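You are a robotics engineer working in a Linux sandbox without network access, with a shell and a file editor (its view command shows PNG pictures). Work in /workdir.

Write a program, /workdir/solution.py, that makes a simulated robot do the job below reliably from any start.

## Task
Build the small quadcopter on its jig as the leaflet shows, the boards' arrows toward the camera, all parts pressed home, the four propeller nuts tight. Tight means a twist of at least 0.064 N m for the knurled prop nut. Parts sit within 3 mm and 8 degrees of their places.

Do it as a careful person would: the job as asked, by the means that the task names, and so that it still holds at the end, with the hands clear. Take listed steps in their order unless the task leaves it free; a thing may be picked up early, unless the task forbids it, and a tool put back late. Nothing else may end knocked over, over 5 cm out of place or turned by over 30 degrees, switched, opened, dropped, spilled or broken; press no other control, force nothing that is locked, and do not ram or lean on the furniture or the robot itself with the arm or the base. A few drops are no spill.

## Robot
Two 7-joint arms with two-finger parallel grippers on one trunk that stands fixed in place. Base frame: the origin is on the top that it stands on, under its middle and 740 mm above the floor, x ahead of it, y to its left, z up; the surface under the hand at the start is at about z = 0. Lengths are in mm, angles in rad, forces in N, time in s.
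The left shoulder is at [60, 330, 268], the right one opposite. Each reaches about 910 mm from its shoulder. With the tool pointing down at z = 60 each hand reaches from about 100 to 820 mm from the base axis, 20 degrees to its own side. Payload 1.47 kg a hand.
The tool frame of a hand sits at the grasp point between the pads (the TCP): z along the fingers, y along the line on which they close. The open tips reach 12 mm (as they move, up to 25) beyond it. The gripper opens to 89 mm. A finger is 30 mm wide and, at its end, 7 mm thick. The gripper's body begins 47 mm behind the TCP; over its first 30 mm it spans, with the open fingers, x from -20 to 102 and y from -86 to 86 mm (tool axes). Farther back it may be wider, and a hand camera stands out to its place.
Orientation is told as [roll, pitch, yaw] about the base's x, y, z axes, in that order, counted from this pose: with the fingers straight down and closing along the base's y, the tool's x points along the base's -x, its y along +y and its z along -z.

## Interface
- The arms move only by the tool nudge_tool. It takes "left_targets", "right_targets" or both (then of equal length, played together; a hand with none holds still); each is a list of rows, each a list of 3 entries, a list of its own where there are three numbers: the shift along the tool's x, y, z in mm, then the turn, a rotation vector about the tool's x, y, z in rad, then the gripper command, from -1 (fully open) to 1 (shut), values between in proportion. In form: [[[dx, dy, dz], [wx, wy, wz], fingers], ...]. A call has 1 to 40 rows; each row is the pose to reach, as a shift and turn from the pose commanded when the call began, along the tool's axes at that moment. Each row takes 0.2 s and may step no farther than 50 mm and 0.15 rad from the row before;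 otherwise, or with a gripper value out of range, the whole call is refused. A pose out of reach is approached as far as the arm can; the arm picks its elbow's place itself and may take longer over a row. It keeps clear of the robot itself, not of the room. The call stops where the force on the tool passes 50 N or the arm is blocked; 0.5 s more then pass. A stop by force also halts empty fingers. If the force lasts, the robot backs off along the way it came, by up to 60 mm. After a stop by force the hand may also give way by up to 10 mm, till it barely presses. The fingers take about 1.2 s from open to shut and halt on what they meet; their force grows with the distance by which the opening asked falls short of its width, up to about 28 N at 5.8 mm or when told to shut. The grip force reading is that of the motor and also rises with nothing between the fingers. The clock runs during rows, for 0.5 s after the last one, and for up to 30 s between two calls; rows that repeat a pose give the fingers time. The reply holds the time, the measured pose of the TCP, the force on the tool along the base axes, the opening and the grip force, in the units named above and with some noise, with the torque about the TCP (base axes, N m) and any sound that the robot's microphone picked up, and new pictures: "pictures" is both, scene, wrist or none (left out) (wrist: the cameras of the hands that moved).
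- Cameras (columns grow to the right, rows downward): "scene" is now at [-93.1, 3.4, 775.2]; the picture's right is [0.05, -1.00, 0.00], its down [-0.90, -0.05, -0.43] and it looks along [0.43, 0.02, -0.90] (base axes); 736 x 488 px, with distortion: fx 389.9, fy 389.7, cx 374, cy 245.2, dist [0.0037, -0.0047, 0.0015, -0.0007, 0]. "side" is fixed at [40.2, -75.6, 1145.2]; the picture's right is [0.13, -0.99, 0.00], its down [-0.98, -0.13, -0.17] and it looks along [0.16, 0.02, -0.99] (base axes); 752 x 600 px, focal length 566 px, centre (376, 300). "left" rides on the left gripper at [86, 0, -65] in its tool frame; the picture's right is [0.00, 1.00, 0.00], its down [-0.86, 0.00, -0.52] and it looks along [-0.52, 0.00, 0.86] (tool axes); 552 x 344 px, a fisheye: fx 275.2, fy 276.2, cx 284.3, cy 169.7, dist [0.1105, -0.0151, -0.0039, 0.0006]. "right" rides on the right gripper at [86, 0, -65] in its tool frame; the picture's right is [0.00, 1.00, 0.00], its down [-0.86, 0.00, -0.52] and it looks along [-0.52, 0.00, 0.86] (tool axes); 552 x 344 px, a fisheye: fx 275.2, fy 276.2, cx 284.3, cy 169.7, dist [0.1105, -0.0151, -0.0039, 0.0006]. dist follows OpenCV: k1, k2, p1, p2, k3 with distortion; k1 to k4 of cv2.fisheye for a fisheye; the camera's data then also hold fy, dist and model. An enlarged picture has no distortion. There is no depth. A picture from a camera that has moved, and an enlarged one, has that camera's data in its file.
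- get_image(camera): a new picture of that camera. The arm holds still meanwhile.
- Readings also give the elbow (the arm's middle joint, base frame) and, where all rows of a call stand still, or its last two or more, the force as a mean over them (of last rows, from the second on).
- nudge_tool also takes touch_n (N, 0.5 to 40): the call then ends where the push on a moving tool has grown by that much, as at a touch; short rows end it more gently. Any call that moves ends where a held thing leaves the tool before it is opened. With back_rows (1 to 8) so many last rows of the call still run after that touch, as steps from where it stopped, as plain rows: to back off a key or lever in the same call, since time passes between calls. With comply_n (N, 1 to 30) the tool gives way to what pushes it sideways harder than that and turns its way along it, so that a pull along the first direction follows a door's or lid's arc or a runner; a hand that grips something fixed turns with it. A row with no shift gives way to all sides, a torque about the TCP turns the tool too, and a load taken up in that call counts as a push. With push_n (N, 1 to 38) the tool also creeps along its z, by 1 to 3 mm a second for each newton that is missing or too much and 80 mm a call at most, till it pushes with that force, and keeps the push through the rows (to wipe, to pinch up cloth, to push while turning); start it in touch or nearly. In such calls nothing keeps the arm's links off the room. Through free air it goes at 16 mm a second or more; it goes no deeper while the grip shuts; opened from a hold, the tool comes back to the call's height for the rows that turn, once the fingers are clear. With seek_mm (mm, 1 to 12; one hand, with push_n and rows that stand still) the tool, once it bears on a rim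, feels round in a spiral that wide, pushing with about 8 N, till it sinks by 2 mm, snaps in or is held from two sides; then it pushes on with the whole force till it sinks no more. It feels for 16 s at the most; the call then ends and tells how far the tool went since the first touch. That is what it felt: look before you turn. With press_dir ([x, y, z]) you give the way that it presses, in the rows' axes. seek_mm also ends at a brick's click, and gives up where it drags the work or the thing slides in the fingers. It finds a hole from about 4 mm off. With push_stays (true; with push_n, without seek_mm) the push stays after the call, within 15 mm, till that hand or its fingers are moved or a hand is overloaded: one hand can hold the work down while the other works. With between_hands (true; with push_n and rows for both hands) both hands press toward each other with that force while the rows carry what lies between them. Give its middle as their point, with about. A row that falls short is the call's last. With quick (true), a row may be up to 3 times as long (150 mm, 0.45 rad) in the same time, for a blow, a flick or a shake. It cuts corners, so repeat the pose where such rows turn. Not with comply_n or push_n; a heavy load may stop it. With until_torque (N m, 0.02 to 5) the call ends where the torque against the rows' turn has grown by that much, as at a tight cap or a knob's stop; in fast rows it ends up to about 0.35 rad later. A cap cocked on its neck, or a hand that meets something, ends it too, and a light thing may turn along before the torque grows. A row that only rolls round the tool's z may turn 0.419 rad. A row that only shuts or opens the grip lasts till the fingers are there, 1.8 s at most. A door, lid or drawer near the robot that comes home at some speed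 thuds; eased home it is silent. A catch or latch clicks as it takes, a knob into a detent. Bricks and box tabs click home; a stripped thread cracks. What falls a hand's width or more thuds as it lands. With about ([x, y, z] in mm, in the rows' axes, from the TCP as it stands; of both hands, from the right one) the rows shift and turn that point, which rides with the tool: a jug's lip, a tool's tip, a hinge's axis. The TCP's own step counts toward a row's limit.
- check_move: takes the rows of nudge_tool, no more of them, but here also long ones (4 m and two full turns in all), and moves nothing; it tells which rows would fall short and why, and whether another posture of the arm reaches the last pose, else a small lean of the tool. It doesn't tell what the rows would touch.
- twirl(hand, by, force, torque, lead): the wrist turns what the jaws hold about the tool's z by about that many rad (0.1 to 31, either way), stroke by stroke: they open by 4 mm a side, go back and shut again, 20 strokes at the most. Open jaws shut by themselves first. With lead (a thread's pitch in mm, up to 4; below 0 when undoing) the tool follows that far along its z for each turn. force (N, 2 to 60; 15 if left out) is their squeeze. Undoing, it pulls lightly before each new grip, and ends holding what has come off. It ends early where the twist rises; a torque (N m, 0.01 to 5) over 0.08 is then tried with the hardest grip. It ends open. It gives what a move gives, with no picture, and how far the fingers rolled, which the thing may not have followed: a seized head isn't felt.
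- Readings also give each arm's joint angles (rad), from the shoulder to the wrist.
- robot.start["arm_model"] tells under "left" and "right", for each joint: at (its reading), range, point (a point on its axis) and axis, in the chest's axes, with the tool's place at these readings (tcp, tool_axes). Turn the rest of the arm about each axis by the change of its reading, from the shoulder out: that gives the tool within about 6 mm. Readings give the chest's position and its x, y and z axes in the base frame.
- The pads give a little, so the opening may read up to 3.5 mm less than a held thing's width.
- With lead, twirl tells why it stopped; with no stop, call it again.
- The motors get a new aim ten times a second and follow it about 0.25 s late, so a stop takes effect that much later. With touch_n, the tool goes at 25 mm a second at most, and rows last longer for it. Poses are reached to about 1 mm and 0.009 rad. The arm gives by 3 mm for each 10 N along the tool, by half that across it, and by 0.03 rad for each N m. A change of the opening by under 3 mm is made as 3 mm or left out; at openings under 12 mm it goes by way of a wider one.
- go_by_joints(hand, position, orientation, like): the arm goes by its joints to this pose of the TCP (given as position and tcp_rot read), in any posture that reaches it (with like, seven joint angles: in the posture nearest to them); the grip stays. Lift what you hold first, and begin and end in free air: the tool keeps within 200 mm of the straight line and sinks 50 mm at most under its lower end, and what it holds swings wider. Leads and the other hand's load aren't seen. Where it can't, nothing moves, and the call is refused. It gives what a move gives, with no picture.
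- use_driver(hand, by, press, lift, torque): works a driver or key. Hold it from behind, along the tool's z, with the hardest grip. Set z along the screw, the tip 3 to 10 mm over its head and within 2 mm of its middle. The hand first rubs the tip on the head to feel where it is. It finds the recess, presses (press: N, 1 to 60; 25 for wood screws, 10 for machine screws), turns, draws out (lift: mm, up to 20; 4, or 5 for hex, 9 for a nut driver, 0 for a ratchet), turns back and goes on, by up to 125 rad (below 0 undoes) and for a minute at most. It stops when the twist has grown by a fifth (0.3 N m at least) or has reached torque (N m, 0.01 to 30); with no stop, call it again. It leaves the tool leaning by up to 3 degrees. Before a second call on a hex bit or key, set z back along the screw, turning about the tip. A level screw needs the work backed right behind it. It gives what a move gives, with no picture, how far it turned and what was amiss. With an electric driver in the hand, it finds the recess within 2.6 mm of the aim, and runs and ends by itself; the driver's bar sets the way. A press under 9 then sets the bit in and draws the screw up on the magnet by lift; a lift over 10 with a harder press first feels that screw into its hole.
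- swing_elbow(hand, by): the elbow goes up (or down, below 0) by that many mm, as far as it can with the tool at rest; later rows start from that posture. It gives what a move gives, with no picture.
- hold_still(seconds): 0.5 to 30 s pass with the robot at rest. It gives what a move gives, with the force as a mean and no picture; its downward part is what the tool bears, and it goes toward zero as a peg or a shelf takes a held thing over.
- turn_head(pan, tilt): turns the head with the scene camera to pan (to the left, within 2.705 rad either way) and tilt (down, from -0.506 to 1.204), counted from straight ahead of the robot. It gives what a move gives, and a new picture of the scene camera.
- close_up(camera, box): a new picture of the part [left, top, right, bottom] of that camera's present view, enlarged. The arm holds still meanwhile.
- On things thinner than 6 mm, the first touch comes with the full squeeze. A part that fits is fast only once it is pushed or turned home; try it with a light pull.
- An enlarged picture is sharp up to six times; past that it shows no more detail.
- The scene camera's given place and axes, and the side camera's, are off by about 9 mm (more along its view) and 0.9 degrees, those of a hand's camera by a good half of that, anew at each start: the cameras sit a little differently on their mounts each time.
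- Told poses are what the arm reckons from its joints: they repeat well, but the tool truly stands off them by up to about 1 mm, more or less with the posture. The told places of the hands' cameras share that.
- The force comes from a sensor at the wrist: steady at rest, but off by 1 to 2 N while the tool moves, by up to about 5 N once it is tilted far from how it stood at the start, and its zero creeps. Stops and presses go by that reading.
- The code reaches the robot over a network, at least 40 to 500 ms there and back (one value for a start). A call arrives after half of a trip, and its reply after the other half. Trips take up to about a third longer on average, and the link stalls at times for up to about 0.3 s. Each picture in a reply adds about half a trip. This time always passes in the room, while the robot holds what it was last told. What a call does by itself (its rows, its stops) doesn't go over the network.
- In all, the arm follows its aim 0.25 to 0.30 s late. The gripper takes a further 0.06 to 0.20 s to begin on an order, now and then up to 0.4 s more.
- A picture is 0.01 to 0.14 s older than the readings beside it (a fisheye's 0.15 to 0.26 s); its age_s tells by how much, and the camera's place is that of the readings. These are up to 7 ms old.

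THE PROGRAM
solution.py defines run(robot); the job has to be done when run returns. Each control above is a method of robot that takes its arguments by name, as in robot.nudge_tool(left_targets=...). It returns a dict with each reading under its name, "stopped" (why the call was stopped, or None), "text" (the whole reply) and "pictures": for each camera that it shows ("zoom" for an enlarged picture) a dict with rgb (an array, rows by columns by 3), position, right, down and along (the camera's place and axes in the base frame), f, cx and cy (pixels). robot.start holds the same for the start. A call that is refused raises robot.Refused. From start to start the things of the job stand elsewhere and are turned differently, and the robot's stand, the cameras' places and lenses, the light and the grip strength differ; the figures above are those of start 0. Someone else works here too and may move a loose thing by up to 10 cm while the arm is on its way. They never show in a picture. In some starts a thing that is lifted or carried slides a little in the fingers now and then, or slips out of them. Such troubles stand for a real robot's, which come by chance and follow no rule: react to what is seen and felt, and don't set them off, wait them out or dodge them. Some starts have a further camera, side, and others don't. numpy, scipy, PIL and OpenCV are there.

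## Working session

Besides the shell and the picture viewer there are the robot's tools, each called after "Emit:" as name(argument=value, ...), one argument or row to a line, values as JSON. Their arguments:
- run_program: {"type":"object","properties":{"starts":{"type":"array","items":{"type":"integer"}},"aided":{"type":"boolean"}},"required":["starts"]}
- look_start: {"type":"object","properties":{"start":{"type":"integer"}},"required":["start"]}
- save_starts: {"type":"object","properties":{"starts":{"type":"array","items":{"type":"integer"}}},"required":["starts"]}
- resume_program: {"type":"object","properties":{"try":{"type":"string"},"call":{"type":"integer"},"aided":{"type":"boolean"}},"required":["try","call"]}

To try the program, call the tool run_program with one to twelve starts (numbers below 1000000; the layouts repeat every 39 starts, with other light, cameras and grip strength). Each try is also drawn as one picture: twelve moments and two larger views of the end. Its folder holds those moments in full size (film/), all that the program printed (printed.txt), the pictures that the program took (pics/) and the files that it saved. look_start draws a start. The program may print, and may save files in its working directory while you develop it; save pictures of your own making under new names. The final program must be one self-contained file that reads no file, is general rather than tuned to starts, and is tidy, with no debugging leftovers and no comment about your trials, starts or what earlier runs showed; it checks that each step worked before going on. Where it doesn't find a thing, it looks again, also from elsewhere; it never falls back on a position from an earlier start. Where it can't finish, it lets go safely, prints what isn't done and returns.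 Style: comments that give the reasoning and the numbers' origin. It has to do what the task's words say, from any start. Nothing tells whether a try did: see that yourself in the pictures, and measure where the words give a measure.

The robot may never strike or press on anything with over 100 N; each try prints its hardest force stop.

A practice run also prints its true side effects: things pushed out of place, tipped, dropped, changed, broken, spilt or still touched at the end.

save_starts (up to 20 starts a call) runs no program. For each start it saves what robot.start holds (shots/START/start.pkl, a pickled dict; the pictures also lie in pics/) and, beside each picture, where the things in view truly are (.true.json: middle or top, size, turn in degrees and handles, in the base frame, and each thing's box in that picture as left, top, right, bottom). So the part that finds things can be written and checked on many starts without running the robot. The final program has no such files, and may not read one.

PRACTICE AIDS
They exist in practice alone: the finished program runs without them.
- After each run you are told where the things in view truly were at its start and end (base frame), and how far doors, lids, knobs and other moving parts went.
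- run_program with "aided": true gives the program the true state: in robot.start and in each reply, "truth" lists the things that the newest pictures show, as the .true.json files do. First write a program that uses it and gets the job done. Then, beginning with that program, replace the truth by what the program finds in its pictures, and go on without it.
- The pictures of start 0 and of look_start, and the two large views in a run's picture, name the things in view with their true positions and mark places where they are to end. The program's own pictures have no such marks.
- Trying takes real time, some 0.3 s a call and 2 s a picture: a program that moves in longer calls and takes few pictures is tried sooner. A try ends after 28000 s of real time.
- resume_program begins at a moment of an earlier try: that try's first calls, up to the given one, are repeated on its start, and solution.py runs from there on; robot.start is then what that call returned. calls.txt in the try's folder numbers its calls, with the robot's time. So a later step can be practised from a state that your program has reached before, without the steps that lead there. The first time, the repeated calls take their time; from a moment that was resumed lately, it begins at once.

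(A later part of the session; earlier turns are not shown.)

```bash
cd /workdir; ls; wc -l src/*.py; cat dev/exp_drop.py; cat dev/hooks.py; ls runs | tail -20; df -h /workdir | tail -1
```

```text
__pycache__
build.sh
dev
lg.sh
mont.py
pics
runs
shots
solution.py
src
src_v1
start0
states
sub.py
t_tmp.py
tools_montage.py
truth.py
v
    75 src/10_geometry.py
   155 src/20_shapes.py
   226 src/30_vision.py
   212 src/40_models.py
   238 src/45_finding.py
   226 src/50_arm.py
   152 src/55_room.py
   132 src/58_moving.py
   248 src/60_seeing.py
   235 src/70_planning.py
   277 src/75_handling.py
    79 src/80_job.py
  2255 total
def run(robot):
    job, _ = begin(robot, None)
    rng = np.random.default_rng(START); mover, look, room, planner, hands = job.mover, job.lookout, job.mover.room, job.planner, job.hands
    kinds = [NUT, BOARDS[START % 3], CAMERA, NUT, BATTERY, PROPELLERS[START % 2], DECK, NUT, RECEIVER, GUARD]
    done = []
    for count, kind in enumerate(kinds):
        try:
            saved = [p for p in room.loose if any(np.linalg.norm((p.centre() - d)[:2]) < 25 for d in done)]
            for p in saved: p.merit = min(p.merit, 0.41)
            cands = [p for p in room.loose if p.kind is kind and p.merit > 0.5 and p not in saved and p.centre()[0] > 140]
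            if not cands: continue
            part = look.examine(max(cands, key=lambda p: p.merit))
            pick = next(planner.picks(part, upright_grips(part)), None)
            if pick is None: continue
            _, arm, grip, margin = pick
            move = Move(0, arm, part, grip, margin, part.pose); hands.pick(move); load = carry(inverse(move.grip), kind.cloud)
            where = ('frame', 'rack', 'table', 'table', 'table')[(count + START) % 5]
            spot = next(planner.free_spots(part), None)
            if where == 'frame' or spot is None: spot = carry(room.frame, [*rng.uniform(-70, 70, 2), 0])
            if where == 'rack': spot = list(room.rack.values())[0].pose[:3, 3] + rng.uniform(-20, 20, 3)
            ok = False
            for tilt in (rng.uniform(0.5, 1.45) if where == 'table' else rng.uniform(0, 0.6), 0.6, 0):
                for yaw in rng.permutation(8) * np.pi / 4:
                    tool = shift(*spot[:2], 0) @ turn(z=yaw) @ turn(y=tilt) @ FINGERS_DOWN @ shift(z=-20)
                    tool = mover.lifted(arm, tool, load)
                    if room.clearance(carry(tool, mover.hand_points(arm.opening, load))) > 15 and mover.workable(arm, tool, 40): ok = True; break
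                if ok: break
            mover.travel(arm, tool if ok else mover.lifted(arm, arm.aim, load), load)
            arm.set_opening(move.width + 25); hands.held = None; R.hold_still(seconds=1.5)
            place = np.r_[carry(arm.pose @ inverse(move.grip), kind.middle)[:2], 5]
            mover.travel(arm, shift(*arm.aim[:3, 3] + [0, 0, 20]) @ levelled(arm.aim))
            arm = look.look_down_on(place, lambda eye: 0, height=220)
            wide = arm.view(place, 160); word = kind.name.split()[-1]
            seen = [t for t in R.truth if t['name'].endswith(word) and (kind.name.split()[0] in t['name'])]
            if not seen: log('LOST', kind.name); continue
            t = min(seen, key=lambda t: np.linalg.norm(t['centre'] - place)); c = np.array(t['centre'], float); done.append(c)
            log('DROP', kind.name, where, round(tilt, 2), 'from', place, t)
            ghost = Part(kind, shift(*(c * [1, 1, 0] - kind.middle * [1, 1, 0]))); views = []; wides = [wide]
            for i in range(3):
                arm = look.look_down_on(ghost.centre(), look.dislike_for(ghost, views), height=LOOK_HEIGHT + 20 * (c[2] > 30))
                views.append(arm.view(c, kind.radius + 35))
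                if i == 0: wides.append(arm.view(place, 110))
            def pack(view): return dict(pose=view.pose, wood=view.wood, screens=[(s.is_round, s.pose, s.half, s.bore, s.edges) for s in view.screens], f=view.f, centre=view.centre, jpg=cv2.imencode('.png', view.rgb.astype(np.uint8))[1], kind=KINDS.index(kind))
            pickle.dump(dict(views=[pack(v) for v in views], wides=[pack(v) for v in wides], truth=t, place=place, where=where, frame=room.frame), open(f'dbg/drop_{count}.pkl', 'wb'))
            if c[2] < 40: room.loose.append(ghost); ghost.merit = 0.41
        except Trouble as e:
            log('TROUBLE', e)
            try: hands.recover()
            except Trouble: pass
    checkpoint(job, 0)
    job.withdraw()


# ---- development hooks ----
import os, pickle, time, sys
np.set_printoptions(precision=2, suppress=True, linewidth=170)
os.makedirs('dbg', exist_ok=True)
LOG = open('log.txt', 'a'); START = int(os.getcwd().split('start')[-1]) if 'start' in os.getcwd() else -1
class Logged:
    def __init__(s, robot, n=0, start=None): s._r = robot; s.n = n; s.start = start or robot.start; s.Refused = robot.Refused; s.t = 0; s.t0 = time.time(); s.truth = None
    def __getstate__(s): return {'n': s.n, 'start': s.start, 'truth': None}
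    def __getattr__(s, name):
        if name.startswith('_'): raise AttributeError(name)
        f = getattr(s._r, name)
        def call(**k):
            t_before = s.t
            try: r = f(**k)
            except s.Refused as e: log('REFUSED', name, e); raise
            s.n += 1
            s.t = r.get('time_s', s.t)
            if r.get('truth'): s.truth = r['truth']
            if name == 'go_by_joints':
                q = np.array(r[k['hand'] + '_joint angles']); q0 = s.__dict__.setdefault('qs', {}).get(k['hand'])
                if q0 is not None: _print(s.n, round(s.t - t_before - min(30, time.process_time() - s.__dict__.get('cpu', 0)), 2), *np.round(q - q0, 2), *np.round(k['position']), *np.round(q - k['like'], 2), file=open('swings.txt', 'a'))
            s.cpu = time.process_time()
            for h in ('left', 'right'):
                if h + '_joint angles' in r: s.__dict__.setdefault('qs', {})[h] = np.array(r[h + '_joint angles'])
            extra = [l for l in r['text'].split('\n') if l and not l.startswith(('left', 'right', 'chest', 'head', 'time_s', 'picture', 'truth')) and name not in ('close_up', 'turn_head', 'check_move') and 'every row is in reach' not in l and not ('touch_n' in k and 'has grown' in l)]
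            if extra: log(name, [e[:170] for e in extra])
            if name == 'check_move' and 'short' in r['text'] and sys._getframe(1).f_code.co_name == 'can_glide': log(r['text'])
            return r
        return call
R = None
def log(*a): _print(f'[{R.n} {R.t:.0f}s {time.time()-R.t0:.0f}r]', *a, flush=True, file=LOG)
_print = print
def print(*a):
    log('>>>>', *a)
    if not a[0].startswith('Mounted'): _print(a[0][:200])
def overlay(view, items, name):
    im = np.clip(view.rgb * min(2.5, 110 / view.rgb.mean()), 0, 255).astype(np.uint8)
    for shape, pose in items:
        for u, v in view.edges_of(shape, pose, 1.0)[1]: cv2.circle(im, (int(u * 16), int(v * 16)), 10, (0, 255, 255), -1, cv2.LINE_AA, 4)
    cv2.imwrite(f'dbg/{R.n:04d}_{name}.jpg', im[..., ::-1])
DEG = np.array([1, 1, 1, 57.3, 57.3, 57.3])
def logfit(who, fit, view, shape, pose, axes, more=''):
    ax = shift(*pose[:3, 3]) if axes is None else axes
    log(f'  fit {who} {fit.share:.2f}', as_step(inverse(ax) @ fit.pose @ inverse(pose) @ ax) * DEG, more); overlay(view, [(shape, fit.pose)], who)
_refine, _best_fit = refine, best_fit
def refine(views, shape, pose, slack, axes=None, *a, **k):
    fit = _refine(views, shape, pose, slack, axes, *a, **k); who = sys._getframe(1).f_code.co_name
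    if who not in ('hand_eye', 'best_fit', '<listcomp>', 'measure_grip'): logfit(who, fit, views[-1], shape, pose, axes)
    return fit
def best_fit(view, shape, poses, reach, slack, axes=None):
    fit = _best_fit(view, shape, poses, reach, slack, axes); who = sys._getframe(1).f_code.co_name
    kind = next(k for k in KINDS if k.shape is shape)
    logfit(who, fit, view, shape, poses[0], axes, f'colour {colour_share(view, kind, fit.pose):.2f}')
    pickle.dump(dict(pose=view.pose, kind=KINDS.index(kind), poses=poses, reach=reach, slack=slack, axes=axes, who=who, wood=view.wood,
                     screens=[(s.is_round, s.pose, s.half, s.bore, s.edges) for s in view.screens], f=view.f, centre=view.centre,
                     jpg=cv2.imencode('.png', view.rgb.astype(np.uint8))[1]), open(f'dbg/{R.n:04d}_{who}.pkl', 'wb'))
    return fit
_mg = Hands.measure_grip
def mg(move, view, **k):
    arm = move.arm; before = arm.pose @ inverse(move.taken); _mg(move, view, **k); after = arm.pose @ inverse(move.grip); pads = arm.pose @ shift(z=tip_reach(move.width) - 5)
    if move.kind is ANTENNA:
        share = _refine([view], ANTENNA.shape, after, [.001] * 6, reaches=(.4,)).share
        logfit('antenna', Fit(after, share, None), view, ANTENNA.shape, before, pads, f'tip {(after - before)[:3, 3]} off goal {(after - move.goal)[:3, 3]}')
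        pickle.dump(dict(pose=view.pose, kind=KINDS.index(ANTENNA), poses=[before], axes=pads, wood=view.wood, truth=R.truth, after=after,
                     screens=[(s.is_round, s.pose, s.half, s.bore, s.edges) for s in view.screens], f=view.f, centre=view.centre,
                     jpg=cv2.imencode('.png', view.rgb.astype(np.uint8))[1]), open(f'dbg/{R.n:04d}_antenna.pkl', 'wb'))
    for t in R.truth or []:
        c = carry(after, move.kind.middle)
        if np.linalg.norm(c - t['centre']) < 15: log('    truth', t['name'], 'error', c - t['centre'], 'tilt', t.get('tilt'), 'est', round(lean(after) * 57.3, 1))
Hands.measure_grip = staticmethod(mg)
def traced(owner, name, show):
    f = getattr(owner, name) if not isinstance(owner, dict) else owner[name]
    static = not isinstance(owner, dict) and isinstance(owner.__dict__[name], staticmethod)
    def g(*a, **k):
        t = time.time(); r = f(*a, **k); x = show(r, *a, **k)
        if x is not None: log(name, x, f'({time.time()-t:.0f}r)')
        return r
    if isinstance(owner, dict): owner[name] = g
    else: setattr(owner, name, staticmethod(g) if static else g)
def brief(p): return f"{p.kind.name[:4]}{np.rint(p.centre()).astype(int).tolist()}{p.merit*100:.0f}".replace(' ', '')
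def movetext(m): return m and f"{m.arm.side} {brief(m.part)} cost {m.cost:.1f} w {m.width} margin {m.margin} lean {np.pi-lean(m.part.pose@m.grip):.2f}->{np.pi-lean(m.goal@m.grip):.2f} goal {m.goal[:3,3]} {'seat' if m.seat else 'TABLE'}"
def glidetext(r, arm, *poses, **k):
    f = sys._getframe(2)
    if f.f_code.co_name == 'press' and 'idle' in f.f_locals:
        home = f.f_locals['home']; return f"    press {r} aim {(poses[-1] - home)[:3, 3]} at {(arm.pose - home)[:3, 3]} rot {as_step(arm.pose @ inverse(home))[3:] * 57.3} F {arm.force - f.f_locals['idle']} w {arm.width} {arm.reply['stopped'] or ''}"
    if 'touch_n' in k or not r:
        return f"    {'ok  ' if r else 'stop'} touch {k.get('touch_n')} off {(arm.pose - poses[-1])[:3, 3]} F {arm.reply[arm.side + '_ft_force']} w {arm.width} sq {arm.squeeze}"
    if len(poses) == 3: return f'    twist {arm.twist} w {arm.width}'
traced(globals(), 'hand_eye', lambda r, *a: 'FAILED' if r is None else (as_step(inverse(HAND_CAMERA) @ r[0] @ HAND_CAMERA) * DEG, r[1][:3, 3], round(heading(r[1]) * 57.3, 2)))
traced(globals(), 'arrow_turn', lambda r, *a: round(float(r[0]), 2))
traced(globals(), 'led_turn', lambda r, *a: round(float(r[0]), 2))
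traced(Lookout, 'take_in_scene', lambda r, b, *a: ' '.join(brief(p) for p in sorted(b.room.loose, key=lambda p: p.kind.name)))
traced(Lookout, 'look_round', lambda r, b, arm, pt, *a: f'{arm.side} {np.rint(pt)} ' + ' '.join(brief(p) for p in b.room.loose if np.linalg.norm(p.centre() - pt) < 140))
traced(Job, 'next_move', lambda r, *a: movetext(r) or 'none')
traced(Hands, 'pick', lambda r, j, m: f'width {m.arm.width} force {m.arm.squeeze}')
traced(Arm, 'glide', glidetext)
traced(Arm, 'swing', lambda r, arm, pose, q: None if r else f'FAILED to {pose[:3, 3]} at {arm.pose[:3, 3]}')
traced(Arm, 'twirl', lambda r, arm, **k: f'{r} at {arm.pose[:3, 3]}')
class P(pickle.Pickler):
    def persistent_id(s, o):
        if isinstance(o, Kind): return ('k', KINDS.index(o))
        if isinstance(o, Seat): return ('s', SEATS.index(o))
        if isinstance(o, type) and o.__name__ in globals() and globals()[o.__name__] is o: return ('c', o.__name__)
class U(pickle.Unpickler):
    def persistent_load(s, i): return KINDS[i[1]] if i[0] == 'k' else SEATS[i[1]] if i[0] == 's' else globals()[i[1]]
def checkpoint(job, i):
    room = job.mover.room
    for v in [x[0] for x in room.overviews + ([room.last_sight] if room.last_sight else [])]:
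        v._fields, v._tints, v.rgb, v.smooth = {}, None, None, None
    job.lookout.head_view._fields, job.lookout.head_view._tints = {}, None
    P(open(f'dbg/state_{R.n}.pkl', 'wb')).dump((job, i))
    log('==== step', i, SEATS[i].name if i < len(SEATS) else 'end')
def begin(robot, resume):
    global R
    if resume:
        job, i = U(open(f'/workdir/runs/{resume[0]}/dbg/state_{resume[1]}.pkl', 'rb')).load(); R = job.lookout.robot
        R._r, R.Refused, R.t, R.t0 = robot, robot.Refused, 0, time.time()
        for a in job.mover.arms: a.heard_snap = False
        return job, i
    R = Logged(robot); job = Job(R); job.survey()
    return job, 0
RESUME, STEPS = None, range(20)
def run(robot):
    job, first = begin(robot, RESUME)
    try:
        for i in STEPS:
            if i >= first: checkpoint(job, i); job.mount(SEATS[i])
    except (Trouble, Hopeless, robot.Refused) as reason:
        print(f'STOPPING at {i}: {reason}')
    try: job.withdraw()
    except Trouble as e: print(f'NOT PARKED {e}')
    log('==== end')
_nos = set()
traced(Arm, 'is_allowed', lambda r, arm, p, o: None if r or len(arm.allowed) in _nos or _nos.add(len(arm.allowed)) else f'NO {arm.side} {o} {p[:3, 3]} z {p[:3, 2]} x {p[:3, 0]}')
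024_start83
025_start53
025_start55
025_start57
025_start75
026_start61
026_start68
027_start68
028_start58
028_start65
028_start72
028_start73
029_start105
029_start106
029_start114
029_start141
029_start168
029_start62
029_start64
029_start69
/dev/vda        252G   12G   70G  15% /
```

```bash
cd /workdir; cat src/10_geometry.py src/20_shapes.py
```

```text
## ctx 11: noise floor in nearest_edges (3x), new antenna model, move.taken prior, antenna slope in pick. 4 runs go in parallel at the same speed as 2.
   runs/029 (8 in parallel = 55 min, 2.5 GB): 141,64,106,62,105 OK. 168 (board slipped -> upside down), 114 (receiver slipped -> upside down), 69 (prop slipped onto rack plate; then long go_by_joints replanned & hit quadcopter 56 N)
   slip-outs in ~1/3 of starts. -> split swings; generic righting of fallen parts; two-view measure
import collections
import contextlib
import copy
import functools
import heapq
import itertools

import cv2
import numpy as np
from scipy import ndimage, spatial
from scipy.optimize import least_squares
from scipy.spatial.transform import Rotation

# ---------------------------------------------------------------------------------------------
# Poses: 4x4 matrices, lengths in mm.
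# ---------------------------------------------------------------------------------------------

FINGERS_DOWN = np.diag([-1.0, 1.0, -1.0, 1.0])      # the tool's axes at roll = pitch = yaw = 0


def shift(x=0.0, y=0.0, z=0.0):
    pose = np.eye(4)
    pose[:3, 3] = x, y, z
    return pose


def turn(x=0.0, y=0.0, z=0.0):
    """The pose turned by this rotation vector."""
    pose = np.eye(4)
    pose[:3, :3] = cv2.Rodrigues(np.array([x, y, z], float))[0]
    return pose


def inverse(pose):
    back = np.eye(4)
    back[:3, :3] = pose[:3, :3].T
    back[:3, 3] = -pose[:3, :3].T @ pose[:3, 3]
    return back


def carry(pose, points):
    return np.asarray(points, float) @ pose[:3, :3].T + pose[:3, 3]


def as_pose(step):
    """Six numbers (shift, rotation vector) as a pose."""
    return shift(*step[:3]) @ turn(*step[3:])


def as_step(pose):
    return np.r_[pose[:3, 3], Rotation.from_matrix(pose[:3, :3]).as_rotvec()]


def heading(pose):
    return np.arctan2(pose[1, 0], pose[0, 0])


def lean(pose):
    """Angle between the pose's z axis and the vertical."""
    return np.arccos(np.clip(pose[2, 2], -1.0, 1.0))


def levelled(tool):
    """The orientation with the fingers straight down that closes the same way as this tool."""
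    return turn(z=np.arctan2(-tool[0, 1], tool[1, 1])) @ FINGERS_DOWN


def wrap(angle, period=2 * np.pi):
    return (angle + period / 2) % period - period / 2


def unit(vectors):
    return vectors / np.maximum(np.linalg.norm(vectors, axis=-1, keepdims=True), 1e-9)


# ---------------------------------------------------------------------------------------------
# Shapes: every thing is a few boxes and cylinders. They give the edges to look for in a picture,
# tell which edges are hidden, and serve for the clearance checks.
# ---------------------------------------------------------------------------------------------

CORNERS = (1, 1), (1, -1), (-1, -1), (-1, 1)


class Solid:
    """A box or cylinder, maybe with a bore, along the z of its own pose.

    edges names those that show in pictures: t(op), b(ottom), s(ides), h (the bore's upper rim).
    """

    def __init__(self, is_round, pose, half, bore, edges):
        self.is_round, self.pose, self.edges = is_round, pose, edges
        self.half = np.array(half, float)
        self.bore = None if bore is None else np.array(bore, float)
        self.back = inverse(pose)

    def moved(self, pose):
        return Solid(self.is_round, pose @ self.pose, self.half, self.bore, self.edges)

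    def corners(self, margin=0.0):
        """The corners of its hull; a cylinder counts as a twelve-sided prism."""
        angle = np.arange(12) * np.pi / 6
        base = np.c_[np.cos(angle), np.sin(angle)] if self.is_round else np.array(CORNERS)
        return carry(self.pose, np.vstack([np.insert(base, 2, z, 1) for z in (-1, 1)])
                     * (self.half + margin))

    def rim(self, half, z, pitch):
        if self.is_round:
            count = max(8, int(2 * np.pi * half[0] / pitch))
            angle = np.arange(count) * 2 * np.pi / count
            c, s = np.cos(angle), np.sin(angle)
            return [(np.c_[half[0] * c, half[0] * s, np.full(count, z)], np.c_[-s, c, 0 * c])]
        corners = [(half[0] * a, half[1] * b, z) for a, b in ((1, 1), (-1, 1), (-1, -1), (1, -1))]
        return [self._line(corners[i - 1], corners[i], pitch) for i in range(4)]

    @staticmethod
    def _line(start, end, pitch):
        along = np.subtract(end, start)
        count = max(1, int(np.linalg.norm(along) / pitch - 0.37))
        share = (np.arange(count)[:, None] + 1.0) / (count + 1)
        return start + share * along, np.tile(unit(along), (count, 1))

    def outline(self, eye, pitch):
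        """Points on the edges, and the edges' directions, as seen from eye."""
        x, y, z = self.half
        curves = []
        if "t" in self.edges:
            curves += self.rim(self.half, z, pitch)
        if "b" in self.edges:
            curves += self.rim(self.half, -z, pitch)
        if "h" in self.edges:
            curves += self.rim(self.bore, z, pitch)
        if "s" in self.edges:
            feet = [(x, y), (-x, y), (-x, -y), (x, -y)]
            if self.is_round:
                ex, ey, _ = carry(self.back, eye)
                spread = np.arccos(min(1.0, x / max(np.hypot(ex, ey), 1e-6)))
                feet = [(x * np.cos(a), x * np.sin(a))
                        for a in np.arctan2(ey, ex) + np.array([spread, -spread])]
            curves += [self._line((a, b, -z), (a, b, z), pitch) for a, b in feet]
        return [(carry(self.pose, p), t @ self.pose[:3, :3].T) for p, t in curves]

    def _crossing(self, half, start, ray):
        """Where rays enter and leave the endless prism of this cross-section."""
        if self.is_round:
            a = (ray[:, :2] ** 2).sum(1) + 1e-12
            b = (ray[:, :2] * start[:, :2]).sum(1)
            root = b * b - a * ((start[:, :2] ** 2).sum(1) - half[0] ** 2)
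            gap = np.sqrt(np.abs(root)) * np.sign(root)
            return (-b - gap) / a, (-b + gap) / a
        ends = (np.array([-1, 1])[:, None, None] * half[:2] - start[:, :2]) / ray[:, :2]
        return ends.min(0).max(1), ends.max(0).min(1)

    def hides(self, points, eye):
        """Which points the solid hides from eye; it is shrunk a little to spare its own edges."""
        start = carry(self.back, points)
        ray = carry(self.back, eye) - start + 1e-9
        near, far = self._crossing(self.half - 0.05, start, ray)
        ends = (np.array([[-1], [1]]) * (self.half[2] - 0.05) - start[:, 2]) / ray[:, 2]
        near = np.maximum(np.maximum(near, ends.min(0)), 0.0)
        far = np.minimum(np.minimum(far, ends.max(0)), 1.0)
        hit = near < far
        if self.bore is not None:
            enter, leave = self._crossing(self.bore + 0.05, start, ray)
            hit &= (enter > near) | (leave < far)
        return hit

    def distance(self, points):
        """How far points lie outside the solid (below 0: inside)."""
        p = np.abs(carry(self.back, points))
        if self.is_round:
            radial = np.hypot(p[:, 0], p[:, 1])
            out = np.c_[radial - self.half[0], p[:, 2] - self.half[2]]
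            if self.bore is not None:
                out[:, 0] = np.maximum(out[:, 0], self.bore[0] - radial)
        else:
            out = p - self.half
        return np.linalg.norm(np.maximum(out, 0), axis=1) + np.minimum(out.max(1), 0)


def box(length, width, low, high, at=(0, 0), wall=None, edges="tbs"):
    half = np.array([length / 2, width / 2, (high - low) / 2])
    bore = None if wall is None else half - wall
    return Solid(False, shift(*at, (low + high) / 2), half, bore, edges)


def cylinder(diameter, low, high, at=(0, 0), bore=None, edges="tbs"):
    half = diameter / 2, diameter / 2, (high - low) / 2
    return Solid(True, shift(*at, (low + high) / 2), half, bore and [bore / 2] * 3, edges)


def rod(start, end, diameter):
    """A cylinder between two points, reaching a radius beyond each."""
    along = np.subtract(end, start, dtype=float)
    tip = unit(np.cross([0, 0, 1], along + 1e-6)) * np.arccos(unit(along)[2])
    solid = cylinder(diameter, -diameter / 2, np.linalg.norm(along) + diameter / 2)
    return solid.moved(shift(*start) @ turn(*tip))


def placed(shape, pose):
    return [solid.moved(pose) for solid in shape]


def cloud_of(shape, pitch=2.0):
    """Points all over a shape's surface, about pitch apart."""
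    points = []
    for solid in shape:
        spans = [np.linspace(-half, half, int(2 * half / pitch) + 2) for half in solid.half]
        inside = np.stack(np.meshgrid(*spans), -1).reshape(-1, 3)
        if solid.is_round:
            radius = np.hypot(inside[:, :1], inside[:, 1:2]) + 1e-9
            inside[:, :2] *= np.clip(radius, 0 if solid.bore is None else solid.bore[0],
                                     solid.half[0]) / radius
        elif solid.bore is not None:
            inside = inside[(np.abs(inside[:, :2]) >= solid.bore[:2]).any(1)]
        inside = carry(solid.pose, inside)
        inside = inside[solid.distance(inside) > -0.1]
        points.append(inside[np.unique(np.rint(inside * 1.5 / pitch), axis=0, return_index=True)[1]])
    return np.vstack(points)


def visible_edges(shape, eye, pitch, screens=()):
    """Edge points and directions of a shape that eye sees; screens are other solids in the way."""
    curves = [curve for solid in shape for curve in solid.outline(eye, pitch)]
    points, tangents = (np.vstack(column) for column in zip(*curves))
    seen = np.ones(len(points), bool)
    for solid in list(shape) + list(screens):
        seen &= ~solid.hides(points, eye)
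    return points, tangents, seen
```

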